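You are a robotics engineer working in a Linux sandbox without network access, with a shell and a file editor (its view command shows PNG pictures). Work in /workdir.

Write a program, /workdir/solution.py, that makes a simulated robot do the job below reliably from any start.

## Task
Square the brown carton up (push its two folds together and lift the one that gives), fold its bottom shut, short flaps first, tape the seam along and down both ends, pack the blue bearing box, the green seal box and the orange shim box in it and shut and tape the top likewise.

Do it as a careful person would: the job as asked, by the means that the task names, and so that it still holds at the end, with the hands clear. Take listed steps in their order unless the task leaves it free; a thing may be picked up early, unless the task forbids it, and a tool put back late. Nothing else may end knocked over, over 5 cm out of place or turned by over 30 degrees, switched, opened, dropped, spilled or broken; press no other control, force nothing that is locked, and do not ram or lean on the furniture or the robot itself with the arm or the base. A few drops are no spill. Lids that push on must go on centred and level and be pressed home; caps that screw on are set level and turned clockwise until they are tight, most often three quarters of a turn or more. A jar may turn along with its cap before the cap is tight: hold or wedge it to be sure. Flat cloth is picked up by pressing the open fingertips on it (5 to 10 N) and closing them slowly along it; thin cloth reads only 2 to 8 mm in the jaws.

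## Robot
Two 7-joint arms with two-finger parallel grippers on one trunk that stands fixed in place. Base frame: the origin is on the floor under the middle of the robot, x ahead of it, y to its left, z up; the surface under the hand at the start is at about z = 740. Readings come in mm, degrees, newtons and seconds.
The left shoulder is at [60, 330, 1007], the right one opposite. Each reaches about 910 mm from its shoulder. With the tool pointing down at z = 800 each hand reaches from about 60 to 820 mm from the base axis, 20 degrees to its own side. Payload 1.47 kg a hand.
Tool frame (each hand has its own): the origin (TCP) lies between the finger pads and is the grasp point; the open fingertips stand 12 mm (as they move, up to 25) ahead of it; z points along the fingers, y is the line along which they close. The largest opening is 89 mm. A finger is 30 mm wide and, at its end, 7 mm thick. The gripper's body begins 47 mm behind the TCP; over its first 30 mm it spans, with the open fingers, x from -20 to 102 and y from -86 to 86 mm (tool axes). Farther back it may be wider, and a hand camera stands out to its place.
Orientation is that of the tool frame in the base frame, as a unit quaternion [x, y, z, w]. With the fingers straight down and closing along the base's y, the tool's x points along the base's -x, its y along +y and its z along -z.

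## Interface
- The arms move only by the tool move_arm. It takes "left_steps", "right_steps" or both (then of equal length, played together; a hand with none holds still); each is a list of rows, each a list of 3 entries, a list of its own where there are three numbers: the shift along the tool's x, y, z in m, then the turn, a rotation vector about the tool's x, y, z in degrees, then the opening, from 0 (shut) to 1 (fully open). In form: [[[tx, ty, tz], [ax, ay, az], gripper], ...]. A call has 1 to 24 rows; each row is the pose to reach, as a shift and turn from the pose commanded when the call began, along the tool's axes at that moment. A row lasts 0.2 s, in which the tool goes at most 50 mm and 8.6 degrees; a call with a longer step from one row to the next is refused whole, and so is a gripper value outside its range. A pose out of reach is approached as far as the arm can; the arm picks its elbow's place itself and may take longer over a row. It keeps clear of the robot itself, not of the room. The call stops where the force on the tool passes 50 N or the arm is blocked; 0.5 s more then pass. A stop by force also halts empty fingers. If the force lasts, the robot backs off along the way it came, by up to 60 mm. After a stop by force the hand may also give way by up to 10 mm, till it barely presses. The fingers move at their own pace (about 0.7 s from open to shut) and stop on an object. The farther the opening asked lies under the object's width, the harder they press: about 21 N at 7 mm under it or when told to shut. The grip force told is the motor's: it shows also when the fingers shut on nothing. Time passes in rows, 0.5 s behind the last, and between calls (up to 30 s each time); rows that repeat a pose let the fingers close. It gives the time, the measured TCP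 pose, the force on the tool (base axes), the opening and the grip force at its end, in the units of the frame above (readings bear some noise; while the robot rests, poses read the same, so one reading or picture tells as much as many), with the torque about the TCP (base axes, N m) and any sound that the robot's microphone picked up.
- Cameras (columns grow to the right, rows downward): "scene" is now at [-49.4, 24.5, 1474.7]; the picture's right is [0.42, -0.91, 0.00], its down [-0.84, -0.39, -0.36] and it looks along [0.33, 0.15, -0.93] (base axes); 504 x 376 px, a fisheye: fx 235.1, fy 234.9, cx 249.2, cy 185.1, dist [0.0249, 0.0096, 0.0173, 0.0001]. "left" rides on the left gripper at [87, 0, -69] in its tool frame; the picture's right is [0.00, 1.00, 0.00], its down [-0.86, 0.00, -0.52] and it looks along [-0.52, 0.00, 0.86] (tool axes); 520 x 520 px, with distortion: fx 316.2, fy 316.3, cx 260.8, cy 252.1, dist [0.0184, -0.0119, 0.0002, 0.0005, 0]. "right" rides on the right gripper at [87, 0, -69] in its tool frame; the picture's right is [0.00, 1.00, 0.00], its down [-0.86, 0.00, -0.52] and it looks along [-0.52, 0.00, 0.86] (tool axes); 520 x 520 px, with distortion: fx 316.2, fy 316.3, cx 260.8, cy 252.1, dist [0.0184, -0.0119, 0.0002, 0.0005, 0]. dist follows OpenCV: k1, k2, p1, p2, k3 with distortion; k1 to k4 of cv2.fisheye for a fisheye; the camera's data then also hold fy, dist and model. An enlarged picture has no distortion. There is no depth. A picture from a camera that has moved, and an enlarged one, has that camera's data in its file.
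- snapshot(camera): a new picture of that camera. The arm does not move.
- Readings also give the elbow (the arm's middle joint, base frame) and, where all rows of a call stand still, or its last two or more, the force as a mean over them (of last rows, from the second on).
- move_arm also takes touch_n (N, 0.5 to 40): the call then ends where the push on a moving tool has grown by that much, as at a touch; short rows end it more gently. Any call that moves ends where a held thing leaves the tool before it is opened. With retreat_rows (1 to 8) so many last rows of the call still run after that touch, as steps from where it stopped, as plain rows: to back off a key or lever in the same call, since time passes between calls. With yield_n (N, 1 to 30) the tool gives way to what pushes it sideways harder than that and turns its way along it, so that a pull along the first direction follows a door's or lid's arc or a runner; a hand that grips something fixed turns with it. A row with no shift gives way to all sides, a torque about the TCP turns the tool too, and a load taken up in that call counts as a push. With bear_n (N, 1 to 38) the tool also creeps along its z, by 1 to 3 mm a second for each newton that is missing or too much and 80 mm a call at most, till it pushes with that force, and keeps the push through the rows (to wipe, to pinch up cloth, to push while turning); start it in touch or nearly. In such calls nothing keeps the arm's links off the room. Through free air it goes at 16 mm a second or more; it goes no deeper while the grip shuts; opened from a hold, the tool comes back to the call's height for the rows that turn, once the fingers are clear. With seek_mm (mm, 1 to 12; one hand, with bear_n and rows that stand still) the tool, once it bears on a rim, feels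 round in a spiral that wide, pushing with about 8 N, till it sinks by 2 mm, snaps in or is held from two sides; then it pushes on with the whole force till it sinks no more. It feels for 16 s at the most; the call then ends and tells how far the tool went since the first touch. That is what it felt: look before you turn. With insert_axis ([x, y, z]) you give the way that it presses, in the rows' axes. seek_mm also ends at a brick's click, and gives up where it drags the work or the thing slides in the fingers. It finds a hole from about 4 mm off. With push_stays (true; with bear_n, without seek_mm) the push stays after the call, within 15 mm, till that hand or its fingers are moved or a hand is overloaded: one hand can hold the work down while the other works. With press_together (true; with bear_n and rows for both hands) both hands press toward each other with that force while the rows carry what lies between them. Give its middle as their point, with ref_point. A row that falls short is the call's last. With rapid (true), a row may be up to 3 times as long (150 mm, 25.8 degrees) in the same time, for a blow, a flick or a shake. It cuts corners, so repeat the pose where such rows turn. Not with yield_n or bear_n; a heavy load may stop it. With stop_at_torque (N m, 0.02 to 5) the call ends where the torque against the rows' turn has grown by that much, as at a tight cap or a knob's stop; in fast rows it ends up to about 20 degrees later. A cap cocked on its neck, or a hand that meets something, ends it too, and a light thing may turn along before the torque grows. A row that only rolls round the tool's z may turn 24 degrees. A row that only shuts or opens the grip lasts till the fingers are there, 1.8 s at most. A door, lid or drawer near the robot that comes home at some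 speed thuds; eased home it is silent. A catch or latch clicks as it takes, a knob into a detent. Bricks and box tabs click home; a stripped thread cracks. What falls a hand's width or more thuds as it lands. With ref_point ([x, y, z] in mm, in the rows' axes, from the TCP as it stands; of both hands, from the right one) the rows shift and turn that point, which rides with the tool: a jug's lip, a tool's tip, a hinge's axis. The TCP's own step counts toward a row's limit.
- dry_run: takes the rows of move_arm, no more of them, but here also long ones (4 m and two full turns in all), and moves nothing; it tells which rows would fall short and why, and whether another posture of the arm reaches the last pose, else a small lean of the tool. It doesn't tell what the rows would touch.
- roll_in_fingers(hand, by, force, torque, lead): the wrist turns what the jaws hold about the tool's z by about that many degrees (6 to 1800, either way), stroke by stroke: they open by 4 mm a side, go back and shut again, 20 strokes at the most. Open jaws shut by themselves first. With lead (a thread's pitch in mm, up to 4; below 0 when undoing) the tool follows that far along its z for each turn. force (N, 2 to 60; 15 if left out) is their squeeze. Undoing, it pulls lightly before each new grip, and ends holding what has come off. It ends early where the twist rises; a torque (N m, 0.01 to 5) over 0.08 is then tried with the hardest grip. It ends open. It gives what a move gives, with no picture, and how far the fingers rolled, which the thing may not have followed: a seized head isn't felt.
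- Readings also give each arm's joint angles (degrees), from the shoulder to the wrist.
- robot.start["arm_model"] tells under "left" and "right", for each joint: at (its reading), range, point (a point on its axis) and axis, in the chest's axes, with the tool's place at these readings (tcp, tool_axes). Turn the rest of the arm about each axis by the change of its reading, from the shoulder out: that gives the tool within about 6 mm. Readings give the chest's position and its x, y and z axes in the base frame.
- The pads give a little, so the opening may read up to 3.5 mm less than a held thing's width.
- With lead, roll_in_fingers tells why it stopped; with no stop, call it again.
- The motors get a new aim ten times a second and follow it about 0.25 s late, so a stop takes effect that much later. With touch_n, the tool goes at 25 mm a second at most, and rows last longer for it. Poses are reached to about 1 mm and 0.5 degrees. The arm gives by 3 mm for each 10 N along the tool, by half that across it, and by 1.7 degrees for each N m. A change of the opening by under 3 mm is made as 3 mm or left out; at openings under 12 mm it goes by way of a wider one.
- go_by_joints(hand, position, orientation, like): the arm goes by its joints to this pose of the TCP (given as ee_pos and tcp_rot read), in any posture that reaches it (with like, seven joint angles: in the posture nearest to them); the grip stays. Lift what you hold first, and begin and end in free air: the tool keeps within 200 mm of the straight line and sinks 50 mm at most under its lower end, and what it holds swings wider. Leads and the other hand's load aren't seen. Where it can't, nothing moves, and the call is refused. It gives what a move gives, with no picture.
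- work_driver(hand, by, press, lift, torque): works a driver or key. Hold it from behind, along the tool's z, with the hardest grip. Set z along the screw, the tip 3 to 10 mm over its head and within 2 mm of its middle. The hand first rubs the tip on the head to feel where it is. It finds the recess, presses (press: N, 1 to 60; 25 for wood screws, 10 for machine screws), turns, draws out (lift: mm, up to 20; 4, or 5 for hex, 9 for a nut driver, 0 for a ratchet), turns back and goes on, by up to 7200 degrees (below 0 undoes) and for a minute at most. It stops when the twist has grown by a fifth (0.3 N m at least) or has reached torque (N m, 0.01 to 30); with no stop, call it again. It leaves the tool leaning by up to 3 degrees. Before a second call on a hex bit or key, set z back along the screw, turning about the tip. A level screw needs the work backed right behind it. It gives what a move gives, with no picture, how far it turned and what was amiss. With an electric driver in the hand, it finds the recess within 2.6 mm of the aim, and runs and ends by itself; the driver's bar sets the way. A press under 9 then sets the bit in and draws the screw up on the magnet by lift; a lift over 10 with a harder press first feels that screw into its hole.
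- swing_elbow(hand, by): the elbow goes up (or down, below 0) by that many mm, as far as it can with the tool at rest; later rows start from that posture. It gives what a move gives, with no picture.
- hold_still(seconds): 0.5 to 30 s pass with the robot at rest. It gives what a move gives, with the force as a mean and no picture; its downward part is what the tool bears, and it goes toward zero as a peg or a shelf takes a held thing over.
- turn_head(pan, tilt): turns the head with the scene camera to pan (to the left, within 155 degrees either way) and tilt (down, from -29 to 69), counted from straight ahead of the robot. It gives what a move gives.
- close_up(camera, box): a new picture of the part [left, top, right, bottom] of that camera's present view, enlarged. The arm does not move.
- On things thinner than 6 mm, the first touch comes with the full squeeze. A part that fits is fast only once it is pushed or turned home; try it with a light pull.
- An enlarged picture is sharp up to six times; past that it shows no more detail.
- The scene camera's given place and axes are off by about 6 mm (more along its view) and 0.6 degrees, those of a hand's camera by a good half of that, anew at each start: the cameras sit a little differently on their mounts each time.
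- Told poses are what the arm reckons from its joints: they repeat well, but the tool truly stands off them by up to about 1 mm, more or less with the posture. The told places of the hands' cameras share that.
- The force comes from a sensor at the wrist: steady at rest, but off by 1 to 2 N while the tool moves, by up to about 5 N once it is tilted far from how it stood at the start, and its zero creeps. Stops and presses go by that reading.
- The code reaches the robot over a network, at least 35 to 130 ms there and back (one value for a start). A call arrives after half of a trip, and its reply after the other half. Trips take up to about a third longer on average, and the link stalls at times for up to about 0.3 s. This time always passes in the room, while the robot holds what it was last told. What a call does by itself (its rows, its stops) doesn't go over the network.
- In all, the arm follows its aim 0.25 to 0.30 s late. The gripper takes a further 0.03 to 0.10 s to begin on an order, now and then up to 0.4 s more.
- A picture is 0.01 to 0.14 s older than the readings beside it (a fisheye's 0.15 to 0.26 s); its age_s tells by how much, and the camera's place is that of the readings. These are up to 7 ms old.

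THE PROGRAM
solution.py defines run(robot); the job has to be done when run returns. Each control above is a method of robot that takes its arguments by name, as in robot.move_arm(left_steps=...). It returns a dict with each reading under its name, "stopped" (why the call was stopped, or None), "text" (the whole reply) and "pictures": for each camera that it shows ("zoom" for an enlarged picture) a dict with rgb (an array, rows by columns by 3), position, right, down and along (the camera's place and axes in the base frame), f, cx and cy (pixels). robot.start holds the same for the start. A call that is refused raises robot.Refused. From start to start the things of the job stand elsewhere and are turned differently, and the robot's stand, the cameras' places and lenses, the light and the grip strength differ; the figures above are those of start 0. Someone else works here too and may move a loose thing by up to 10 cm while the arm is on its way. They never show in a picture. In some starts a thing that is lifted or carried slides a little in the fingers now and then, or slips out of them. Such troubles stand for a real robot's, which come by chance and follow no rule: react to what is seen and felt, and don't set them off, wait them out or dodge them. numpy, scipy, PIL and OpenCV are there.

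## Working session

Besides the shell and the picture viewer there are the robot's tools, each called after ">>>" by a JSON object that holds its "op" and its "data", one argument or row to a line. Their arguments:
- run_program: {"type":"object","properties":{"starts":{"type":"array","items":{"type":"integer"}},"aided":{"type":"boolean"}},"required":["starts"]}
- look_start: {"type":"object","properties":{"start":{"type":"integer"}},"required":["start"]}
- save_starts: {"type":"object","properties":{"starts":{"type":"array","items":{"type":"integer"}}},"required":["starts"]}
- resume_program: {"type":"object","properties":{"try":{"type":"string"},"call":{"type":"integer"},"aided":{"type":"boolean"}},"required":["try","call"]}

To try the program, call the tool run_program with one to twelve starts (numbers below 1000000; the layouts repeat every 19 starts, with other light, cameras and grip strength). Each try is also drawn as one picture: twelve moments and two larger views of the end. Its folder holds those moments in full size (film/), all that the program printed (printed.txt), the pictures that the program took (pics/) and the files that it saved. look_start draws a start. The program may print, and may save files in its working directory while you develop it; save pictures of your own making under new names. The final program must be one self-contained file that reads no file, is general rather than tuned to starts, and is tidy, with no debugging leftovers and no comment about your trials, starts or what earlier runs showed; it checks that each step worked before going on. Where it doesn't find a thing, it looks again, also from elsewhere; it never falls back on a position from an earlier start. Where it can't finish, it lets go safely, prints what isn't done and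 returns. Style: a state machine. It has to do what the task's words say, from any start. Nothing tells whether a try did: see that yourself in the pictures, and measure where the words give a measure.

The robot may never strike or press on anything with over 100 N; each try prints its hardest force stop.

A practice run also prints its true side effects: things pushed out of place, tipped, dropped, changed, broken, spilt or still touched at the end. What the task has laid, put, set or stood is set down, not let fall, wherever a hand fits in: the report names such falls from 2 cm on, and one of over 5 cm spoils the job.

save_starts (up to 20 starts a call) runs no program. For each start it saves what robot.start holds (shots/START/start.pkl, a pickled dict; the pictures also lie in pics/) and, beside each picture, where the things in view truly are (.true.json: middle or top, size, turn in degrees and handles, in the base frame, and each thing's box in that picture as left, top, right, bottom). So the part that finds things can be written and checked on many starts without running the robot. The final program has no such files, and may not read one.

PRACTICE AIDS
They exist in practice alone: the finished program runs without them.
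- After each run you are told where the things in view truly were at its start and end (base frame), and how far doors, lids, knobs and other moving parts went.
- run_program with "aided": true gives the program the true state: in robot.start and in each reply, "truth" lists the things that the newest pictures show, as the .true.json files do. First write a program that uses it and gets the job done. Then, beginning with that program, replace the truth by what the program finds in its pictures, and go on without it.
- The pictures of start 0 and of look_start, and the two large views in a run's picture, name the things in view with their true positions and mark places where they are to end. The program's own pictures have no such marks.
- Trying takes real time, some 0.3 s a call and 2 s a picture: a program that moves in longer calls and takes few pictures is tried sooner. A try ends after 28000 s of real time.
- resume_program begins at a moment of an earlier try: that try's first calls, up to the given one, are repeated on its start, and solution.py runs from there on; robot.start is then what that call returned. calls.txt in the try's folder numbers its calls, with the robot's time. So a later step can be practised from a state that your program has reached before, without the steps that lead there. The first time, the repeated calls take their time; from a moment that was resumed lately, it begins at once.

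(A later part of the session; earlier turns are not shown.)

```bash
cd /workdir/dev; cat kin.py cam.py; head -c 1500 model.py; cat tile.py film.py last.sh lay.py
```

```text
class Kin:
    def __init__(s,start,h):
        m=start['arm_model'][h]
        C=np.array(start['chest axes'],float).T; c=np.array(start['chest position'],float)
        s.at=np.array(m['at'],float); s.lim=np.array(m['range'],float)
        s.pt=np.array(m['point'],float)@C.T+c; s.ax=np.array([unit(a) for a in m['axis']])@C.T
        s.p0=C@np.array(m['tcp'],float)+c; s.R0=Rot.from_matrix(C@np.array(m['tool_axes'],float).T).as_matrix()
        s.K=[np.array([[0,-a[2],a[1]],[a[2],0,-a[0]],[-a[1],a[0],0]]) for a in s.ax]
        s.K2=[k@k for k in s.K]
    def fk(s,q):
        R=np.eye(3); t=np.zeros(3); pts=np.zeros((7,3)); axs=np.zeros((7,3))
        for i,d in enumerate(np.radians(np.asarray(q)-s.at)):
            pts[i]=R@s.pt[i]+t; axs[i]=R@s.ax[i]
            Ri=np.eye(3)+math.sin(d)*s.K[i]+(1-math.cos(d))*s.K2[i]
            R=R@Ri; t=pts[i]-R@s.pt[i]
        return R@s.p0+t,R@s.R0,pts,axs
    def ik(s,p,R,q,pref=None,iters=60,gain=0.3):
        q=np.array(q,float)
        for it in range(iters):
            pc,Rc,pts,axs=s.fk(q)
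            e=np.r_[(p-pc)/200,Rot.from_matrix(R@Rc.T).as_rotvec()]
            J=np.vstack([np.cross(axs,pc-pts).T/200,axs.T])
            Ji=J.T@np.linalg.inv(J@J.T+1e-3*np.eye(6))
            dq=Ji@e
            if pref is not None and it<iters-8:
                dq+=(np.eye(7)-Ji@J)@np.radians(pref-q)*gain
            n=np.abs(dq).max()
            if n>0.4: dq*=0.4/n
            q=np.clip(q+np.degrees(dq),s.lim[:,0],s.lim[:,1])
            if n<2e-4: break
        pc,Rc,pts,axs=s.fk(q)
        return q,np.linalg.norm(p-pc)+3*ang(R,Rc)
    def margin(s,q):
        return np.minimum(q-s.lim[:,0],s.lim[:,1]-q).min()
def ray(pic,uv):
    uv=np.asarray(uv,float).reshape(-1,2)
    K=np.array([[pic['f'],0,pic['cx']],[0,pic.get('fy',pic['f']),pic['cy']],[0,0,1]])
    if pic.get('model')=='fisheye': n=cv2.fisheye.undistortPoints(uv[:,None],K,np.array(pic['dist'],float))[:,0]
    elif pic.get('model'): n=cv2.undistortPoints(uv[:,None],K,np.array(pic['dist'],float))[:,0]
    else: n=(uv-K[:2,2])/[K[0,0],K[1,1]]
    return n[:,:1]*np.array(pic['right'])+n[:,1:]*np.array(pic['down'])+np.array(pic['along'])
def on_plane(pic,uv,z):
    d=ray(pic,uv); o=np.array(pic['position'],float)
    return o+d*((z-o[2])/d[:,2:])
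def project(pic,P):
    P=np.asarray(P,float).reshape(-1,3)-np.array(pic['position'])
    c=P@np.column_stack([pic['right'],pic['down'],pic['along']])
    n=c[:,:2]/np.maximum(c[:,2:],1e-3)
    r=np.linalg.norm(n,axis=1,keepdims=True)+1e-9
    if pic.get('model')=='fisheye':
        k=pic['dist']; t=np.arctan(r); n=n/r*t*(1+k[0]*t**2+k[1]*t**4+k[2]*t**6+k[3]*t**8)
    elif pic.get('model'):
        k=pic['dist']; r2=np.minimum(r*r,2.5); x,y=n[:,:1],n[:,1:]
        n=n*(1+k[0]*r2+k[1]*r2*r2)+np.hstack([2*k[2]*x*y+k[3]*(r2+2*x*x),k[2]*(r2+2*y*y)+2*k[3]*x*y])
    return n*[pic['f'],pic.get('fy',pic['f'])]+[pic['cx'],pic['cy']]
def load_pic(path):
    p=json.load(open(path[:-4]+'.json')); p['rgb']=np.array(Image.open(path).convert('RGB')); return p
def topview(pic,z,x0=150,x1=1150,y0=-800,y1=800,s=2.0):
    xs=np.arange(x1,x0,-s); ys=np.arange(y1,y0,-s)
    X,Y=np.meshgrid(xs,ys,indexing='ij')
    uv=project(pic,np.c_[X.ravel(),Y.ravel(),np.full(X.size,z)]).astype(np.float32)
    return cv2.remap(pic['rgb'],uv[:,0].reshape(X.shape),uv[:,1].reshape(X.shape),cv2.INTER_LINEAR)
def gridview(pic,o,a,bb,ra,rb,s=0.5,name=None,step=20):
    A=np.arange(ra[0],ra[1],s); B=np.arange(rb[0],rb[1],s)
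    X,Y=np.meshgrid(A,B)
    uv=project(pic,o+X.reshape(-1,1)*a+Y.reshape(-1,1)*bb).astype(np.float32)
    im=cv2.remap(pic['rgb'],uv[:,0].reshape(X.shape),uv[:,1].reshape(X.shape),cv2.INTER_CUBIC)
    ov=im.copy()
    for x in range(-400,400,step):
        if ra[0]<=x<ra[1]: cv2.line(ov,(int((x-ra[0])/s),0),(int((x-ra[0])/s),2000),(0,255,255) if x else (255,0,0),1); cv2.putText(im,str(x),(int((x-ra[0])/s)-8,10),0,0.3,(255,255,0)); cv2.putText(ov,str(x),(int((x-ra[0])/s)-8,10),0,0.3,(255,255,0))
        if rb[0]<=x<rb[1]: cv2.line(ov,(0,int((x-rb[0])/s)),(2000,int((x-rb[0])/s)),(0,255,255) if x else (255,0,0),1); cv2.putText(im,str(x),(0,int((x-rb[0])/s)),0,0.3,(255,255,0)); cv2.putText(ov,str(x),(0,int((x-rb[0])/s)),0,0.3,(255,255,0))
    im=cv2.addWeighted(im,0.75,ov,0.25,0)
    if name: Image.fromarray(im).save(name+'.png')
    return im
MODEL={'arm_model': {'left': {'at': [48.82, -13.93, -29.23, 113.22, -6.89, 79.09, -158.43], 'range': [[-175.0, 175.0], [-116.0, 118.0], [-175.0, 175.0], [-3.0, 181.0], [-175.0, 175.0], [-95.0, 178.0], [-175.0, 175.0]], 'point': [[60.0, 330.0, 0.0], [60.0, 330.0, 0.0], [13.5, 383.1, 284.4], [62.1, 366.5, 295.4], [391.7, 245.9, 306.1], [391.7, 245.9, 306.1], [462.4, 217.9, 209.0]], 'axis': [[0.0, 0.0, -1.0], [0.7526, 0.6585, 0.0], [0.1586, -0.1812, -0.9706], [0.3447, 0.9313, -0.1176], [-0.9128, 0.3618, 0.1895], [0.3685, 0.9296, 0.0002], [0.0001, -0.0002, 1.0]], 'slides': [False, False, False, False, False, False, False], 'tcp': [462.4, 217.9, 59.2], 'tool_axes': [[-1.0, 0.0008, 0.0001], [0.0008, 1.0, 0.0002], [-0.0001, 0.0002, -1.0]]}, 'right': {'at': [-50.56, 43.88, 81.75, 91.63, -43.7, 83.13, -145.41], 'range': [[-175.0, 175.0], [-116.0, 118.0], [-175.0, 175.0], [-3.0, 181.0], [-175.0, 175.0], [-95.0, 178.0], [-175.0, 175.0]], 'point':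 [[60.0, -330.0, 0.0], [60.0, -330.0, 0.0], [189.0, -486.8, 211.2], [232.6, -458.0, 206.0], [548.4, -305.2, 220.5], [548.4, -305.2, 220.5], [610.9, -262.1, 123.5]], 'axis': [[0.0, 0.0, 1.0], [0.7723, 0.6352, 0.0], [0.4403, -0.5353, 0.7208], [-0.3423, 0.6421, 0.686], [0.8172, 0.5637, -0.1199], [-0.5678, 0.8232, 0.0001], [-0.0003, -0.0001, -1.0]], 'slides': [False, False, False, False, False, False, False], 'tcp': [610.9, -262.1, -26.3], 'tool_axes': [[-1.0, -0.0001, 0.0003], [-0.0001, 1.0, -0.0001], [-0.0003, -0.0001, -1.0]]}}, 'chest axes': [[1.import sys, glob
from PIL import Image, ImageDraw
def tile(files,out,cols=3,size=None):
    ims=[Image.open(f).convert('RGB') for f in files]
    if size: ims=[i.resize((int(i.width*size/max(i.size)),int(i.height*size/max(i.size))),Image.LANCZOS) for i in ims]
    w=max(i.width for i in ims);h=max(i.height for i in ims)
    cols=min(cols,len(ims)); rows=(len(ims)+cols-1)//cols
    W=Image.new('RGB',(w*cols,h*rows))
    for k,(i,f) in enumerate(zip(ims,files)):
        W.paste(i,(w*(k%cols),h*(k//cols)))
        d=ImageDraw.Draw(W); d.rectangle([w*(k%cols),h*(k//cols),w*(k%cols)+110,h*(k//cols)+12],fill='black'); d.text((w*(k%cols)+2,h*(k//cols)),f.split('/')[-1][:-4],fill='yellow')
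    W.save(out)
if __name__=='__main__':
    import argparse
    a=argparse.ArgumentParser(); a.add_argument('files',nargs='+'); a.add_argument('-c',type=int,default=3); a.add_argument('-s',type=int); a.add_argument('-o',default='/tmp/t.png')
    a=a.parse_args(); tile(a.files,a.o,a.c,a.s)
import sys,glob
from PIL import Image, ImageDraw
d=sorted(glob.glob('/workdir/runs/*'))[-1]
a,b=int(sys.argv[1]),int(sys.argv[2])
fs=sorted(glob.glob(d+'/film/*'))[a:b]
box=tuple(int(x) for x in sys.argv[3].split(',')) if len(sys.argv)>3 else (120,40,520,340)
w,h=box[2]-box[0],box[3]-box[1]; k=480/w
cols=min(3,len(fs)); W=Image.new('RGB',(480*cols,int(h*k)*((len(fs)+cols-1)//cols)))
for i,f in enumerate(fs):
    m=Image.open(f).crop(box).resize((480,int(h*k)),Image.LANCZOS); ImageDraw.Draw(m).text((2,2),f.split('/')[-1],fill='yellow'); W.paste(m,(480*(i%cols),int(h*k)*(i//cols)))
W.save('/tmp/t.png')
#!/bin/bash
d=$(ls -d /workdir/runs/* | tail -1); echo $d; cut -c1-${1:-230} $d/printed.txt
f=$(ls $d/pics/*.png | grep -v 000_ | grep -v _scene | grep -E "${3:-png}"); [ -n "$f" ] && python3 /workdir/dev/tile.py $f -c ${2:-3}
import json,glob,numpy as np,pickle
def layout(i):
    T={}
    for f in sorted(glob.glob(f'/workdir/shots/{i}/pics/*.true.json')):
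        for t in json.load(open(f))['things']: T[t['name']]=t
    return T
if __name__=='__main__':
  for i in range(19):
    T=layout(i); st=pickle.load(open(f'/workdir/shots/{i}/start.pkl','rb'))
    f=lambda n:(lambda t:'%4d,%4d,%4d'%(t['centre'][0],t['centre'][1],t['yaw']) if t else '   -,   -,   -')(T.get(n))
    print('%2d'%i,'c',f('brown carton'),'|leaf',f('carton leaflet'),'|gun',f('red tape gun'),'|b',f('blue bearing box'),'|g',f('green seal box'),'|o',f('orange shim box'),np.round(st['left_elbow'][:2]))
```

```bash
cd /workdir/dev; python3 lay.py; cat ../shots/0/pics/000_scene.true.json | python3 -c "
import json,sys
d=json.load(sys.stdin)
for k,v in d.items():
    if k!='things': print(k,v)
for t in d['things']: print(t)"; cat e1.py e3.py; cat /workdir/runs/026_start14/calls.txt | head -5
```

```text
 0 c  600, -51,-120 |leaf  903, -39, -87 |gun  505,-498,  15 |b  419, 307,-114 |g  444,  88, 119 |o  585, 159, -59 [ 62. 367.]
 1 c  505,  18,-107 |leaf    -,   -,   - |gun  583,-304,  20 |b  410, 292,  84 |g  500, 332,-115 |o  577, 206, 119 [ -4. 447.]
 2 c  496, -37,-109 |leaf  767, -61, -93 |gun  597,-416,  -2 |b  374, 179, 140 |g  487, 236,-167 |o  544, 140, 170 [ 15. 357.]
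 3 c  564,   4, -98 |leaf    -,   -,   - |gun  512,-388,  34 |b  443, 229, -41 |g  569, 328,-156 |o  713, 203,-141 [ 17. 416.]
 4 c  544,  38, -91 |leaf    -,   -,   - |gun  542,-341,   6 |b  386, 246, -25 |g  575, 293,  99 |o  679, 225,-179 [ -9. 410.]
 5 c  556, -81, -66 |leaf    -,   -,   - |gun  620,-419, -11 |b  531,  98, 171 |g  635, 176, 133 |o  438, 214,  21 [  7. 361.]
 6 c  603, -71, -89 |leaf    -,   -,   - |gun  624,-440,  30 |b  460, 271,-137 |g  624, 149, 150 |o  592, 276, 139 [ 18. 352.]
 7 c  505, -75, -80 |leaf    -,   -,   - |gun    -,   -,   - |b  554, 125,   9 |g  646, 228,  81 |o  693, 128,  15 [ 71. 361.]
 8 c  628,   0,-109 |leaf    -,   -,   - |gun  642,-345,  -4 |b  638, 174,   8 |g  739, 250,  32 |o  563, 217,  98 [ 32. 402.]
 9 c  456, -63, -10 |leaf    -,   -,   - |gun  571,-485,  -1 |b  387, 248,-105 |g  553, 281,  39 |o  668, 219,  30 [ -1. 364.]
10 c    -,   -,   - |leaf    -,   -,   - |gun  564,-451,  10 |b  468, 260, -16 |g  560, 262,  -2 |o  446, 172,-180 [ -3. 366.]
11 c  541, -38,-111 |leaf    -,   -,   - |gun    -,   -,   - |b  706, 132,-129 |g  577, 288,-122 |o  529, 139, 140 [ 13. 359.]
12 c  534, -51, -95 |leaf    -,   -,   - |gun  617,-420, -11 |b  511, 130,  89 |g  433, 217,  10 |o  718, 233,   6 [ 20. 354.]
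13 c  370, -40, -67 |leaf    -,   -,   - |gun  440,-404,   5 |b  626, 182,   3 |g  427, 187, -26 |o  548,  94,  20 [ 33. 368.]
14 c  520, -17, -88 |leaf  822, -24, -75 |gun  534,-492,   1 |b  411, 273,  81 |g  598, 271,  84 |o  378, 175, 175 [ 57. 366.]
15 c  377, -39, -58 |leaf  725,-113, -90 |gun    -,   -,   - |b  345, 159,-159 |g  335, 287, -83 |o  518, 276, -87 [-31. 357.]
16 c  569, -44,-105 |leaf    -,   -,   - |gun  571,-428,  35 |b  480, 201, -86 |g  657, 290,  38 |o  753, 139, -90 [ 23. 353.]
17 c  602, -97, -73 |leaf    -,   -,   - |gun  628,-457,   0 |b  409,  40,  16 |g  515, 238,-113 |o  510, 135,-170 [ 34. 368.]
18 c  441, -46, -80 |leaf    -,   -,   - |gun    -,   -,   - |b  606, 235, 142 |g  475, 188, -46 |o  737, 124,-136 [ 75. 339.]
time_s 0.0
{'name': 'brown carton', 'centre': [600.0, -51.0, 742.0], 'size': [220.0, 96.0, 4.0], 'yaw': -120.0, 'tilt': 0, 'foot_top_z': [740.0, 743.0]}
{'name': 'blue bearing box', 'centre': [419.0, 307.0, 758.0], 'size': [56.0, 56.0, 36.0], 'yaw': -114.0, 'tilt': 0, 'foot_top_z': [740.0, 776.0], 'box': [223, 108, 244, 130]}
{'name': 'brown carton inside', 'top': [564.0, -30.0, 818.0], 'size': [208.0, 138.0], 'yaw': -120.0}
{'name': 'green seal box', 'centre': [444.0, 88.0, 750.0], 'size': [75.0, 58.0, 20.0], 'yaw': 119.0, 'tilt': 0, 'foot_top_z': [740.0, 760.0], 'box': [278, 126, 302, 144]}
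{'name': 'orange shim box', 'centre': [585.0, 159.0, 752.0], 'size': [70.0, 48.0, 24.0], 'yaw': -59.0, 'tilt': 0, 'foot_top_z': [740.0, 764.0], 'box': [275, 96, 295, 110]}
{'name': 'brown carton back top flap', 'centre': [600.0, -224.0, 751.0], 'handles': [[626.0, -238.0, 751.0]], 'moves': 'turns', 'axis': [0.5, 0.87, 0.0], 'pivot': [567.0, -205.0, 751.0], 'now': 0.0, 'shut_open': [90.0, 0.0], 'box': [350, 114, 396, 162]}
{'name': 'brown carton back wall', 'centre': [526.0, -181.0, 751.0], 'moves': 'turns', 'axis': [-0.87, 0.5, 0.0], 'pivot': [471.0, -276.0, 749.0], 'now': 178.0, 'shut_open': [90.0, 0.0], 'box': [333, 120, 387, 176]}
{'name': 'brown carton front top flap', 'centre': [675.0, -94.0, 742.0], 'handles': [[701.0, -109.0, 742.0]], 'moves': 'turns', 'axis': [-0.5, -0.87, 0.0], 'pivot': [642.0, -75.0, 742.0], 'now': 0.0, 'shut_open': [90.0, 0.0]}
{'name': 'brown carton back bottom flap', 'centre': [451.0, -137.0, 751.0], 'handles': [[407.0, -153.0, 751.0]], 'moves': 'turns', 'axis': [-0.5, -0.87, 0.0], 'pivot': [484.0, -156.0, 751.0], 'now': 0.0, 'shut_open': [90.0, 0.0], 'box': [320, 132, 371, 186]}
{'name': 'brown carton left top flap', 'centre': [689.0, -61.0, 748.0], 'handles': [[715.0, -76.0, 748.0]], 'moves': 'turns', 'axis': [0.5, 0.87, -0.03], 'pivot': [656.0, -42.0, 748.0], 'now': 0.0, 'shut_open': [90.0, 0.0], 'box': [324, 92, 360, 122]}
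{'name': 'red tape gun', 'centre': [505.0, -498.0, 769.0], 'size': [307.0, 125.0, 58.0], 'yaw': 15.0, 'tilt': 0, 'foot_top_z': [740.0, 798.0], 'handles': [[419.0, -538.0, 769.0]], 'box': [411, 147, 440, 222]}
{'name': 'brown carton left wall', 'centre': [618.0, -20.0, 748.0], 'moves': 'turns', 'axis': [-0.87, 0.5, 0.0], 'pivot': [580.0, -85.0, 749.0], 'now': 2.0, 'shut_open': [90.0, 0.0], 'box': [308, 97, 350, 132]}
{'name': 'brown carton front bottom flap', 'centre': [526.0, -8.0, 742.0], 'handles': [[518.0, 38.0, 742.0]], 'moves': 'turns', 'axis': [0.5, 0.87, 0.0], 'pivot': [559.0, -27.0, 742.0], 'now': 0.0, 'shut_open': [90.0, 0.0], 'box': [294, 115, 334, 156]}
{'name': 'brown carton left bottom flap', 'centre': [546.0, 21.0, 748.0], 'handles': [[509.0, 15.0, 749.0]], 'moves': 'turns', 'axis': [-0.5, -0.87, 0.03], 'pivot': [580.0, 2.0, 748.0], 'now': 0.0, 'shut_open': [90.0, 0.0], 'box': [295, 106, 335, 141]}
{'name': 'carton leaflet', 'centre': [903.0, -39.0, 873.0], 'size': [420.0, 193.0, 265.0], 'yaw': -87.0, 'tilt': 0, 'foot_top_z': [740.0, 1005.0], 'box': [294, 7, 424, 112]}
def run(robot):
    b=Bot(robot)
    b.call('turn_head',pan=0,tilt=50)
    g=np.array([505,-498,769.]); gx=np.array([np.cos(np.radians(15)),np.sin(np.radians(15)),0]); gy=np.cross(UP,gx)
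    nose=g+gx*130
    p,R=cam_pose(g,[0,0,-1],330,gy)
    r=b.move(right=[(p,R)])
    print(r['text'], r['pictures'].keys())
    b.snap('right')
    p,R=cam_pose(nose,[0,0,-1],200,gy)
    r=b.move(right=[(p,R)])
    b.snap('right',box=[160,150,360,350])
    for d in [gy*0.8-UP, -gy*0.8-UP]:
        p,R=cam_pose(nose,d,200,gy)
        r=b.move(right=[(p,R)])
        b.snap('right',box=[160,150,360,350])
    p,R=cam_pose([900,-39,873],[1,0,-0.45],330,[0,1,0])
    b.snap('scene',box=[200,80,270,150])
    b.snap('scene',box=[250,80,320,150])
def gridview(pic,o,a,bb,ra,rb,s=0.5,name=None,step=20):
    A=np.arange(ra[0],ra[1],s); B=np.arange(rb[0],rb[1],s)
    X,Y=np.meshgrid(A,B)
    uv=project(pic,o+X.reshape(-1,1)*a+Y.reshape(-1,1)*bb).astype(np.float32)
    im=cv2.remap(pic['rgb'],uv[:,0].reshape(X.shape),uv[:,1].reshape(X.shape),cv2.INTER_CUBIC)
    ov=im.copy()
    for x in range(-400,400,step):
        if ra[0]<=x<ra[1]: cv2.line(ov,(int((x-ra[0])/s),0),(int((x-ra[0])/s),2000),(0,255,255) if x else (255,0,0),1); cv2.putText(im,str(x),(int((x-ra[0])/s)-8,10),0,0.3,(255,255,0)); cv2.putText(ov,str(x),(int((x-ra[0])/s)-8,10),0,0.3,(255,255,0))
        if rb[0]<=x<rb[1]: cv2.line(ov,(0,int((x-rb[0])/s)),(2000,int((x-rb[0])/s)),(0,255,255) if x else (255,0,0),1); cv2.putText(im,str(x),(0,int((x-rb[0])/s)),0,0.3,(255,255,0)); cv2.putText(ov,str(x),(0,int((x-rb[0])/s)),0,0.3,(255,255,0))
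    im=cv2.addWeighted(im,0.75,ov,0.25,0)
    if name: Image.fromarray(im).save(name+'.png')
    return im
def run(robot):
    b=Dev(robot); b.quiet=True
    b.call('turn_head',pan=0,tilt=50)
    pic=b.snap('scene'); cam=np.array(pic['position'])
    p=np.array([520,-30,900.]); d=unit(p-cam)
    b.move(left=[(np.array([400,280,1050.]),)])
    z=np.array([0,1,0.]); z=unit(z-d*(z@d))
    for nm,R,gs in(('yz',frame(z,x=d),(1,0.5,0)),('xz',frame(z,y=-d),(0,))):
        b.goto('right',p,R)
        for g in gs:
            b.move(right=[(None,None,g)],hold=4)
            pp,RR=b.meas('right')
            c=project(pic,pp-RR[:,2]*90)[0]
            zp=b.snap('scene',box=[int(c[0]-52),int(c[1]-52),int(c[0]+52),int(c[1]+52)])
            gridview(zp,pp,RR[:,2],RR[:,1] if nm=='yz' else RR[:,0],(-240,40),(-120,120),name=f'g_{nm}{g}')
    b.move(right=[(np.array([500,-250,1000.]),None,1)])
    g=np.array([534,-492,769.]); gx=hdir(1); gy=np.cross(UP,gx)
    nose=g+gx*135-gy*45
    for i,(t,d,dist,r,half) in enumerate([(nose,-UP,200,-gy,60),(nose,gx*0.3-gy*0.8-UP,170,gy+gx,60),(nose,-gy*1.0-UP*0.7,170,gx,70),(nose,gx*0.3+gy*0.8-UP,170,gy-gx,70),(g,-UP,330,-gy,160)]):
        try:
            zp=b.look('right',t,d,dist,r,half)
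            if i==0: gridview(zp,g+UP*25,gx,-gy,(90,170),(10,80),s=0.13,name='g_nose',step=10)
            if i==4: gridview(zp,g+UP*12,gx,-gy,(-170,170),(-80,80),s=0.5,name='g_gun')
        except robot.Refused as e: print(i,e)
1 1.5 s turn_head
2 7.9 s go_by_joints
3 13.2 s go_by_joints
4 14.4 s move_arm
5 15.8 s move_arm
```

View /workdir/start0/pics/000_scene.png

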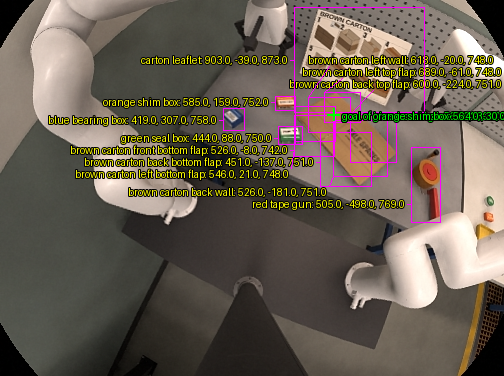

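```bash
cd /workdir/runs; ls 026_start14 019_start14; tail -30 026_start14/printed.txt | cut -c1-200; for r in 019 021 023 024 025 026; do ls ${r}_start14/*.py 2>/dev/null; done; python3 - <<E
from PIL import Image
print(Image.open('/workdir/runs/026_start14/film/'+sorted(__import__('os').listdir('/workdir/runs/026_start14/film'))[0]).size)
E
```

```text
019_start14:
calls.txt
film
film.png
pics
printed.txt
solution.py

026_start14:
calls.txt
film
film.png
pics
printed.txt
solution.py
3 231.3 away [-0.9, 0.3, 0.0] [0.9, -0.4, 4.9]   
  left [-7. 45. 43. 53. -5. 98. 74.] [298.0, 321.8, 1185.0]
  right [ 27. -22.   9. 139.  59.   7. 110.] [0.0, -350.8, 1298.1]
      heard: rip, rip, rip
      heard: rip, rip
5 (100, 9, 40) [97.3 10.6] [-1.4  4.4]   c=([437, -93, 864], -44.0, 90)
      heard: rip
6 (110, 10, 55) [109.4   9.3] [-1.3  2.1]   
  left [-7. 45. 43. 53. -5. 98. 74.] [298.0, 321.8, 1185.9]
  right [-15. -72.  82. 140.  39.  11. 156.] [-193.9, -209.0, 1103.0]
8 248.9 hold [-4.3, 2.8, 18.5] [1.0, -0.5, 2.3]   c=([437, -94, 864], -44.0, 90)
  left [-14.  32.  51.  94.   1.  70.  79.] [245.8, 335.1, 1239.0]
  right [-15. -72.  82. 140.  39.  11. 156.] [-193.9, -209.0, 1103.0]
11 (122, -6, 60) [126.9 -10.1] [ 2.1 -2.8]   
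      right hand out of reach, approached as far as the arm can: row 2 (row 2: the arm would meet the robot's body; short by 5.0 mm and 0.0 degrees)
12 (118, -12, 60) [126.9 -10.1] [ 1.9 -2.8]   
      right hand out of reach, approached as far as the arm can: row 1 (row 1: the arm would meet the robot's body; short by 5.0 mm and 0.0 degrees)
13 (118, -60, 60) [126.9 -10.1] [ 2.  -2.7]   
  left [-14.  32.  51.  94.   1.  70.  79.] [245.8, 335.1, 1239.0]
  right [-14. -72.  85. 140.  19.  10. 174.] [-197.0, -211.9, 1101.1]
  gun off [ 2.  1. -4.] psi -2.0 spin 0.9 [-1.2, 1.7, -2.7] [0.41, 0.65, 0.01] 22.0
      heard: rip
14 (121, -60, 52) [124.8 -61. ] [ 4.  -3.6]   c=([438, -94, 864], -44.0, 90)
15 (121, -60, 46) [123.8 -61.3] [ 3.3 -4.2]   
      heard: snap
16 (121, -60, 40) [124.2 -59.5] [ 5.2 -2.2]   c=([438, -95, 864], -44.0, 90)
17 (121, -60, 34) [127.2 -57.1] [7.6 0.7]   c=([440, -96, 864], -44.0, 90)
18 (121, -60, 28) [131.5 -54.9] [11.   4.7]   bT=2 c=([442, -97, 864], -44.0, 90)
20 (150, -60, 28) [147.3 -59. ] [-0.8 -3.6]   
  gun off [ 3.  2. -4.] psi -1.8 spin 2.0 [0.7, -0.4, -3.6] [0.18, 0.31, 0.04] 22.4
019_start14/solution.py
021_start14/solution.py
023_start14/solution.py
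024_start14/solution.py
025_start14/solution.py
026_start14/solution.py
(640, 400)
```

```bash
cd /workdir/runs; for r in 017 019 024 025 026; do echo "#### $r"; sed -n '/^def run/,$p' ${r}_start14/solution.py; done; cat 025_start14/printed.txt | cut -c1-200; cat 024_start14/printed.txt | cut -c1-200
```

```text
#### 017
def run(robot):
    b=Dev(robot); b.quiet=True
    u=hdir(-89); C=np.array([480,-40,912.]); b.snap('scene')
    P=lambda f,gap=0,r=50:[flap_pose(C-d*111.5,d,f,r,gap) for d in(u,-u)]
    cur=70
    for top in(147,155,165,175,185):
        both(b,[P(f) for f in np.linspace(cur,top,8)],step=10,hold=3); say(b,'at',top)
        F=np.linalg.norm(b.r['right_wrist_force'])
        both(b,[P(f,2) for f in np.linspace(top,65,8)],step=10,hold=3); say(b,'back')
        if F>9: break
#### 019
def run(robot):
    b=Dev(robot); b.quiet=True; b.snap('scene')
    u=hdir(-88); v=np.cross(UP,u); C=np.array([477,-39,912.])
    P=lambda f,gap=0:[long_pose(C,d,f,45,gap) for d in(-v,v)]
    b.move(left=[(b.P['left']+UP*110,)],right=[(b.P['right']+UP*110,)])
    both(b,[[(p+UP*70,R,g) for p,R,g in P(0,25)],P(0,25)]); say(b,'pre'); joints(b)
    for seq in((0,10,20,30,45),(55,65,75),(82,88),(92,),(96,),(100,)):
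        both(b,[P(f) for f in seq],step=10,hold=3); say(b,seq[-1])
        if b.r['left_wrist_force'][2]>10: break
    b.snap('scene',box=[190,90,330,230])
    both(b,[P(f,3) for f in (85,70,55,40,30)],step=10,hold=3); say(b,'back')
    b.snap('scene',box=[190,90,330,230])
#### 024
def run(robot):
    b=Dev(robot); b.quiet=True; b.holding=True
    t=hdir(136); C=np.array([490,-40,914.]); regrip(b); go=taper(b,C,t)
    for x in(-123,-121,-119,-117,-115):
        go((-132,-55,-10),step=10,hold=2)
        go((x,-55,-10),step=3,hold=3)
        if go((x,-20,-10),step=5,hold=2): break
        go((-132,-20,-10),step=10)
    go((x,-2,-10),step=5,hold=2)
    go((-119,8,-5),(-115,14,0),(-105,14,5),step=3,hold=2)
    go((-100,9,10),step=3,hold=2)
    go((-60,9,10),(-20,9,10),step=5,hold=2); gunstate(b)
    b.snap('scene',box=[215,105,325,215]);b.snap('left')
#### 025
def run(robot):
    b=Dev(robot); b.quiet=True; b.holding=True
    t=hdir(136); C=np.array([490,-40,914.]); regrip(b); go=taper(b,C,t)
    for x in(-121.5,-120,-118.5,-117,-115.5,-114):
        go((-132,-55,-10),step=10,hold=2)
        go((x,-55,-10),step=3,hold=3)
        if go((x,-20,-10),step=5,hold=2): break
        go((-132,-20,-10),step=10)
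    print([k for k in b.last if "ft_" not in k and "ht_" not in k]); go((x,-2,-10),step=5,hold=2)
    go((-119,8,-5),(-115,14,0),(-105,14,5),step=3,hold=2)
    go((-100,9,10),step=3,hold=2)
    go((-60,9,10),(-20,9,10),step=5,hold=2); gunstate(b)
    b.snap('scene',box=[215,105,325,215]);b.snap('left')
#### 026
def run(robot):
    b=Dev(robot); b.quiet=True; b.holding=True
    t=hdir(136); C=np.array([490,-39,914.]); regrip(b); go=taper(b,C,t); s=np.cross(-UP,t)
    b.P['right'],b.R['right']=gun_pose(C-t*22+UP*15,t,10)
    b.sync('right')
    b.move(left=[(b.P['left']+UP*15,)],step=3,hold=3); say(b,'let go')
    R=frame(lean(-s,25),x=s); park=on_face(C+s*170,UP,R,0.55,90)
    b.move(left=[(b.P['left']+UP*50,),park]); say(b,'away'); joints(b)
    go((40,9,15),(100,9,40),step=6,hold=2)
    go((110,10,55),step=4,astep=3,hold=2); joints(b)
    b.move(left=[on_face(C+s*40+t*20,UP,R,0.55,30)]); b.move(left=[on_face(C+s*40+t*20,UP,R,0.55,-6)],step=4,hold=2); say(b,'hold'); joints(b)
    b.snap('scene',box=[180,105,320,245]); b.snap('left')
    go((120,8,57),(124,2,60),(122,-6,60),step=3,hold=2)
    go((118,-12,60),step=3,hold=2)
    go((118,-60,60),step=5,hold=2); joints(b); gunstate(b)
    for phi in(52,46,40,34,28):
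        go((121,-60,phi),astep=2,hold=2)
    b.snap('scene',box=[180,105,320,245])
    go((150,-60,28),step=4,hold=2); gunstate(b)
    b.snap('scene',box=[180,105,320,245])
  gun off [ 3.  1. -2.] psi -0.0 spin 1.4 [0.4, -0.1, -3.5] [-0.04, 0.18, 0.0] 22.0
2 (-132, -55, -10) [-132.2  -53.8] [-0.9 -3.9]   bB=90 fB=90 lB=91 lw=89 rB=92 c=([437, -94, 864], -44.0, 90)
3 (-121.5, -55, -10) [-125.6  -54.8] [-2.8 -3.2]   
4 (-121.5, -20, -10) [-124.8  -20.5] [-3.2 -3.8]   
5 (-132, -20, -10) [-131.   -19.5] [-0.4 -3.6]   
6 (-132, -55, -10) [-131.6  -54.2] [-0.2 -3.8]   
7 (-120, -55, -10) [-124.4  -54.6] [-3.6 -3.5]   
8 (-120, -20, -10) [-124.3  -20.4] [-3.  -4.2]   
9 (-132, -20, -10) [-131.   -19.7] [-0.6 -4. ]   
10 (-132, -55, -10) [-131.7  -54.9] [-0.2 -3.9]   
11 (-118.5, -55, -10) [-124.2  -54.6] [-4.  -4.1]   
12 (-118.5, -20, -10) [-123.6  -20. ] [-4. -4.]   
13 (-132, -20, -10) [-131.  -20.] [-0.7 -4. ]   
14 (-132, -55, -10) [-131.2  -54.3] [-0.7 -3.7]   
15 (-117, -55, -10) [-123.9  -54.6] [-4.7 -3.2]   
16 (-117, -20, -10) [-123.5  -20.3] [-4.2 -4. ]   
17 (-132, -20, -10) [-131.2  -19.6] [-0.7 -3.6]   
18 (-132, -55, -10) [-131.5  -54. ] [-0.4 -3.5]   
19 (-115.5, -55, -10) [-123.2  -54.8] [-5.1 -3.5]   
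      heard: rip
20 (-115.5, -20, -10) [-123.3  -20.8] [-5. -4.]   
['stopped', 'text', 'clock', "right joints allow a turn about the tool's z of", 'chest position', 'chest axes', 'head pan, tilt', 'heard', 'truth', 'pictures']
      heard: rip
21 (-115.5, -2, -10) [-122.9   -2.7] [-4.7 -4.2]   c=([437, -93, 864], -44.0, 90)
23 (-105, 14, 5) [-104.1   15.6] [-1.1  0. ]   c=([437, -94, 864], -44.0, 90)
      heard: rip
24 (-100, 9, 10) [-102.2   15.1] [-1.4  6.3]   
      heard: rip, rip
25 (-20, 9, 10) [-22.  15.] [-1.4  5.5]   c=([437, -93, 864], -44.0, 90)
  gun off [ 3.  1. -3.] psi 0.1 spin 0.6 [1.1, -0.9, 5.5] [-0.13, 0.08, 0.02] 22.0
  gun off [ 3.  1. -2.] psi -0.0 spin 1.4 [0.4, -0.1, -3.5] [-0.04, 0.18, 0.0] 22.0
2 (-132, -55, -10) [-132.2  -53.8] [-0.9 -3.9]   bB=90 fB=90 lB=91 lw=89 rB=92 c=([437, -94, 864], -44.0, 90)
3 (-123, -55, -10) [-126.2  -55. ] [-2.8 -3.2]   
4 (-123, -20, -10) [-125.3  -19.9] [-2.6 -3.3]   
5 (-123, -2, -10) [-125.4   -2.1] [-2.1 -3.8]   
7 (-105, 14, 5) [-105.3   15.2] [-0.8 -2.4]   
      heard: rip
8 (-100, 9, 10) [-101.5   14.8] [-1.5  4.9]   
      heard: rip, rip
9 (-20, 9, 10) [-21.8  14.7] [-1.5  4.7]   
  gun off [ 2.  1. -2.] psi 0.1 spin 0.6 [1.2, -0.9, 4.7] [0.01, 0.07, 0.05] 22.0
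```

```bash
cd /workdir/runs; for r in 015 020 021 ; do echo "#### $r"; sed -n '/^def run/,$p' ${r}_start14/solution.py; done; cat 021_start14/printed.txt | cut -c1-170 | head -40; cat 029_start0/printed.txt | cut -c1-200
```

```text
#### 015
def run(robot):
    b=Dev(robot); b.quiet=True
    u=hdir(-88); b.snap('scene')
    t=b.truth(); C=(np.array(t['c']['centre'])+t['c back wall']['centre'])/2
    turn(b,C,np.array([480,-40,0.]),u,hdir(-90),(78,124))
#### 020
def run(robot):
    b=Dev(robot); b.quiet=True; b.snap('scene')
    t=hdir(87); C=np.array([483.5,-40,916.])
    hold_flaps(b,C,t); say(b,'held'); print(b.r['left_ee_pos'],b.P['left'])
    pick_gun(b,np.array([534,-492,769.]),hdir(1)); gunstate(b,True); joints(b)
    p,R=gun_pose(C-t*175-UP*55,t,-25)
    b.move(right=[(p+UP*40,R),(p,R)],hold=2); gunstate(b,True); joints(b)
    b.snap('scene',box=[200,70,400,270])
#### 021
def run(robot):
    b=Dev(robot); b.quiet=True; b.holding=True; b.snap('scene')
    t=hdir(87); C=np.array([483.5,-40,916.])
    def go(*seq,**k):
        b.move(right=[gun_pose(C+t*x+UP*z,t,phi) for x,z,phi in seq],**k)
        p,R=b.meas('right'); c=p+R@[141-GX,33,0]-C
        print(b.n,seq[-1],np.round([c@t,c[2]],1),b.r['right_wrist_force'],b.r['right_moment'],b.r['left_wrist_force'],end=''); b.state()
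    go((-140,-55,-8),hold=3)
    for x in(-130,-126,-123,-120,-117): 
        go((x,-55,-8),step=3,hold=3)
    for z in(-45,-30,-15,0):
        go((-118,z,-8),step=4,hold=3)
    gunstate(b)
    b.snap('scene',box=[240,110,340,210])
    go((-117,6,-5),(-113,9,0),step=3,hold=3)
    for x in(-100,-80,-50):
        go((x,9,5),step=4,hold=3)
    gunstate(b)
    b.snap('scene',box=[240,110,340,210])
2 (-140, -55, -8) [-138.5  -54.1] [0.1, -1.8, 1.0] [0.02, 0.18, 0.05] [-0.3, -0.4, 6.8]  S  bB=86 bT=1 fB=87 fT=1 lB=91 lw=90 rB=92 ([407, -37, 864], -93.0, 90)
3 (-130, -55, -8) [-129.  -54.] [0.3, -2.1, 1.0] [0.01, 0.21, 0.1] [-0.5, -0.5, 6.7]  S  bB=86 bT=1 fB=87 fT=1 lB=91 lw=90 rB=92 ([407, -37, 864], -93.0, 90)
4 (-126, -55, -8) [-125.7  -53.9] [0.5, -1.5, 1.2] [0.0, 0.19, 0.0] [-0.2, -0.1, 6.7]  S  bB=86 bT=1 fB=87 fT=1 lB=91 lw=90 rB=92 ([407, -37, 864], -93.0, 90)
5 (-123, -55, -8) [-121.8  -54.3] [0.2, -1.8, 0.9] [-0.03, 0.18, 0.06] [-0.4, 0.0, 7.0]  S  bB=86 bT=1 fB=87 fT=1 lB=91 lw=90 rB=92 ([407, -37, 864], -93.0, 90)
6 (-120, -55, -8) [-119.4  -53.9] [0.0, -1.9, 3.0] [-0.03, 0.19, -0.01] [-0.1, -0.2, 6.7]  S  bB=86 bT=1 fB=87 fT=1 lB=91 lw=90 rB=92 ([407, -37, 864], -93.0, 90)
7 (-117, -55, -8) [-116.7  -53.6] [0.2, -2.1, 3.3] [-0.04, 0.13, -0.01] [-0.2, -0.1, 6.8]  S  bB=86 bT=1 fB=87 fT=1 lB=91 lw=90 rB=92 ([407, -37, 864], -93.0, 90)
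8 (-118, -45, -8) [-116.9  -43.2] [0.8, -1.3, 2.5] [-0.01, 0.16, -0.03] [-0.3, 0.0, 6.8]  S  bB=86 bT=1 fB=87 fT=1 lB=91 lw=90 rB=92 ([407, -37, 864], -93.0, 90)
9 (-118, -30, -8) [-116.3  -29.4] [0.5, -0.4, 0.6] [0.02, 0.18, 0.02] [-0.3, -0.1, 6.6]  S  bB=86 bT=1 fB=87 fT=1 lB=91 lw=90 rB=92 rT=1 ([407, -37, 864], -93.0, 90)
10 (-118, -15, -8) [-116.8  -14.4] [0.3, -0.1, 0.7] [0.03, 0.21, -0.01] [-0.1, -0.2, 6.9]  S  bB=86 bT=1 fB=87 fT=1 lB=91 lw=90 rB=92 rT=1 ([407, -37, 864], -93.0, 90)
11 (-118, 0, -8) [-117.     0.8] [0.4, -0.3, 0.6] [0.02, 0.17, 0.01] [-0.2, 0.1, 6.6]  S  bB=86 bT=1 fB=87 fT=1 lB=91 lw=90 rB=92 rT=1 ([407, -37, 864], -93.0, 90)
13 (-113, 9, 0) [-111.9   10.2] [0.5, 0.0, 0.3] [0.02, 0.12, -0.03] [0.0, 0.0, 6.7]  S  bB=86 bT=1 fB=87 fT=1 lB=91 lw=90 rB=92 ([407, -37, 864], -93.0, 90)
14 (-100, 9, 5) [-99.    9.8] [0.5, -0.1, 0.8] [0.03, 0.21, -0.02] [-0.2, -0.1, 6.8]  S  bB=86 bT=1 fB=87 fT=1 lB=91 lw=90 rB=92 ([407, -37, 864], -93.0, 90)
15 (-80, 9, 5) [-79.5  10.4] [0.2, -0.4, 0.9] [0.03, 0.23, 0.04] [-0.3, 0.0, 6.9]  S  bB=86 bT=1 fB=87 fT=1 lB=91 lw=90 rB=92 ([407, -37, 864], -93.0, 90)
      right hand out of reach, approached as far as the arm can: row 1 (row 1: the arm would meet the robot's body; short by 4.0 mm and 0.0 degrees)
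16 (-50, 9, 5) [-79.4  10.4] [0.2, -0.5, 0.7] [0.02, 0.19, 0.05] [-0.3, 0.1, 6.8]  S  bB=86 bT=1 fB=87 fT=1 lB=91 lw=90 rB=92 ([407, -37, 864], -93.0, 90)
  gun in tool: centre [ 350. -314.  -24.] psi 140.0 spin 117.5 [0.2, -0.5, 0.7] [0.02, 0.19, 0.05] 22.0
[2] t=4.2 joints left p=[ 438.7  243.9 1074.1] e=[0. 0. 0.] a=0.0 F=[0.3, 0.4, -0.2] w=88.9 M=[-0.06, 0.03, 0.0] gf=0.0 q=[32, -18, -17, 117, -4, 81, -129] stopped (left hand): the arm was blocked (fo
[-10.25  -7.1  -16.89 124.87   3.14  56.77 136.28] [-11.6, -7.0, -15.5, 124.9, 3.2, 56.7, 136.2]
grip 20.7 15.9
  gun off [-0.  1.  0.] psi -0.1 spin 0.4 [0.0, 0.1, -0.1] [0.04, -0.12, 0.06] 22.0
  gun off [ 0.  2. -0.] psi -0.2 spin 0.9 [-0.2, -0.8, 0.1] [0.1, -0.13, 0.0] 22.0
[-20.4, 26.0, -4.2, 117.4, 14.5, 36.8, 84.3]
  gun off [3. 1. 6.] psi 9.6 spin 0.4 [-0.4, -0.6, -4.6] [-0.05, -0.04, 0.04] 22.0
[-48.6, 31.8, 32.0, 122.3, -65.6, -55.9, 54.2]
[-40.6, 29.8, 22.7, 121.1, -65.0, -59.3, 57.3]
  gun off [ 3.  1. -2.] psi -0.0 spin 0.8 [-0.5, -0.7, -4.6] [-0.03, -0.05, 0.03] 22.0
18 (-125, -55, -40) [-125.7  -56. ] [-0.1 -4.8]   lw=2 c=([600, -51, 742], -120.0, 0)
[-36.7, 42.3, 21.2, 124.7, -66.7, -57.8, 49.3]
19 (0, 12, 10) [ 1.3 11.7] [-0.3 -4.7]   
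[-9.0, -4.4, 52.2, 153.6, 20.8, -44.5, -16.9]
20 (125, -60, 58) [126.1 -60.8] [-0.3 -4.5]   
[70.6, 54.5, 17.9, 98.0, 66.6, -82.7, -91.1]
21 (-113, 70, -15) [-113.6   70. ] [-0.2 -4.8]   
  gun off [ 6.  1. -2.] psi 0.0 spin 0.6 [-0.3, -0.4, -4.8] [0.08, -0.07, 0.0] 22.0
  gun off [ 7.  2. -1.] psi 1.8 spin 1.0 [-0.2, -0.3, -2.4] [0.0, -0.16, -0.01] 22.0
[-87.4, 52.5, 63.7, 116.1, -42.2, 44.1, 117.8]
[-91.5, 28.1, 56.1, 140.6, -36.1, 15.7, 158.4]
```

```bash
cd /workdir/dev; cat t3.py t5.py | cut -c1-220 | head -80
```

```text
exec(''.join(open(f).read() for f in 'lib0.py kin.py cam.py model.py lib1.py gun.py'.split()))
import sys
from multiprocessing import Pool
K=Kin(MODEL,'right')
SEQ=[(-150,-55,-40),(-125,-55,-40),(-125,0,-40),(-113,12,-15),(-60,12,5),(0,12,10),(50,12,20),(113,12,40),(125,0,58),(125,-60,58),(125,-60,38),(160,-60,38)]
def path(C,az,psi,cam,seq=SEQ,n=4,gx=-42):
    t=hdir(az); GR=frame([sind(psi),0,cosd(psi)],x=[cam,0,0]); GP=np.array([gx-141,-33,0.]); out=[]
    for a,b in zip(seq,seq[1:]):
        for f in np.linspace(0,1,n+1)[:-1]:
            x,z,phi=np.array(a)*(1-f)+np.array(b)*f; A=gun_axes(t,phi)
            out.append((C+t*x+UP*z+A@GP,A@GR))
    return out
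def segd(a,b,c):
    d=b-a; u=np.clip((c-a)@d/(d@d),0,1); return np.linalg.norm(a+u*d-c)
def follow(q,P):
    qs=[]
    for p,R in P:
        q,e=K.ik(p,R,q,iters=15)
        if e>1.5: return None
        qs.append(q)
    return np.array(qs)
def score(qs):
    pts=[K.fk(q)[2] for q in qs]; m=np.array([-97,0])
    mast=min(min(segd(p[3][:2],p[4][:2],m),np.linalg.norm(p[2][:2]-m)) for p in pts)
    return dict(m=int(min(K.margin(q) for q in qs)),mast=int(mast),lb=int(min(np.linalg.norm(p[4][:2]-[60,330]) for p in pts)),ez=int(min(p[3][2] for p in pts)),dq=int(np.abs(np.diff(qs,axis=0)).max()))
def job(a):
    C,az,psi,cam=a; P=path(C,az,psi,cam); rng=np.random.default_rng(0); seen=[]; out=[]
    for i in range(45):
        q=np.array([0,0,0,130,0,0,0.])+rng.uniform(-1,1,7)*[100,60,100,20,170,90,170]
        q,e=K.ik(*P[0],q,iters=30)
        if e>1 or any(np.abs(q-s).max()<15 for s in seen): continue
        seen.append(q); qs=follow(q,P)
        if qs is None: continue
        s=score(qs)
        if s['ez']>1000 and s['lb']>150 and s['mast']>150: out.append((min(s['m'],20)-s['dq']*.3+min(s['mast'],200)*.1,s,qs[0].astype(int),qs[-8].astype(int)))
    out.sort(key=lambda o:-o[0])
    return a,out
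if __name__=='__main__':
    jobs=[(np.array([495,-30,914.]),az,psi,1) for az in(100,115,130,145) for psi in(0,12,24,40)]
    for a,out in Pool(2).map(job,jobs):
        print(a[1:],len(out))
        for o in out[:2]: print('    ',*o[1:])
exec(open('t3.py').read().split("def job")[0])
from lay import layout
def interp(P,step=30,astep=6):
    out=[P[0]]
    for (p0,R0),(p1,R1) in zip(P,P[1:]):
        k=max(1,math.ceil(np.linalg.norm(p1-p0)/step),math.ceil(ang(R0,R1)/astep)); rv=Rot.from_matrix(R0.T@R1).as_rotvec()
        out+=[(p0+(p1-p0)*j/k,R0@Rot.from_rotvec(rv*j/k).as_matrix()) for j in range(1,k+1)]
    return out
def carry(az,pitch,roll):
    z=hdir(az)*cosd(pitch)-UP*sind(pitch)
    return rot(z,roll)@frame(z,x=UP)
def lift(G,a,W1,A1):
    R=frame(-UP,x=-a); P=[(G,R)]
    for r in(10,20,30,40):
        P.append((G+UP*(29*cosd(r)+82*sind(r)-29),rot(a,-r)@R))
    P.append((G+UP*230+np.cross(a,UP)*80,rot(a,-90)@R))
    return P
if __name__=='__main__':
  az=float(sys.argv[1]); C=np.array([495,-30,914.])
  for i in(0,1,3,5,8,13,16):
    g=layout(i)['red tape gun']; a=hdir(g['yaw']); G=np.array(g['centre'])-a*42+np.cross(a,UP)*19; R=frame(-UP,x=-a)
    q=natural('right',G+UP*200,R); q[2]=-20; q[0]+=14; q[6]=150; q,e=K.ik(G+UP*200,R,q)
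    P=[(G+UP*200,R)]+lift(G,a,0,0)
    def W(w,A,pitch,roll): R=carry(A,pitch,roll); return (np.array(w,float)+R[:,2]*247,R)
    P+=[W((400,-330,1180),-55,10,-60),W((400,-380,1260),-25,20,-40),W((400,-400,1260),0,20,-30),W((410,-420,1180),20,10,-25)]
    S=path(C,az,2,-1,[(-190,60,-35)]+SEQ)
    n=len(interp(P)); PP=interp(P+S[:1]); qs=follow(q,PP+S)
    if qs is None: print(i,'fail'); continue
    print(i,score(qs),len(PP),qs[len(PP)].astype(int),qs[-8].astype(int))
    if i==0:
        for q in qs[:len(PP):4]: print('   ',q.astype(int),K.fk(q)[0].astype(int),K.fk(q)[2][3].astype(int))
```

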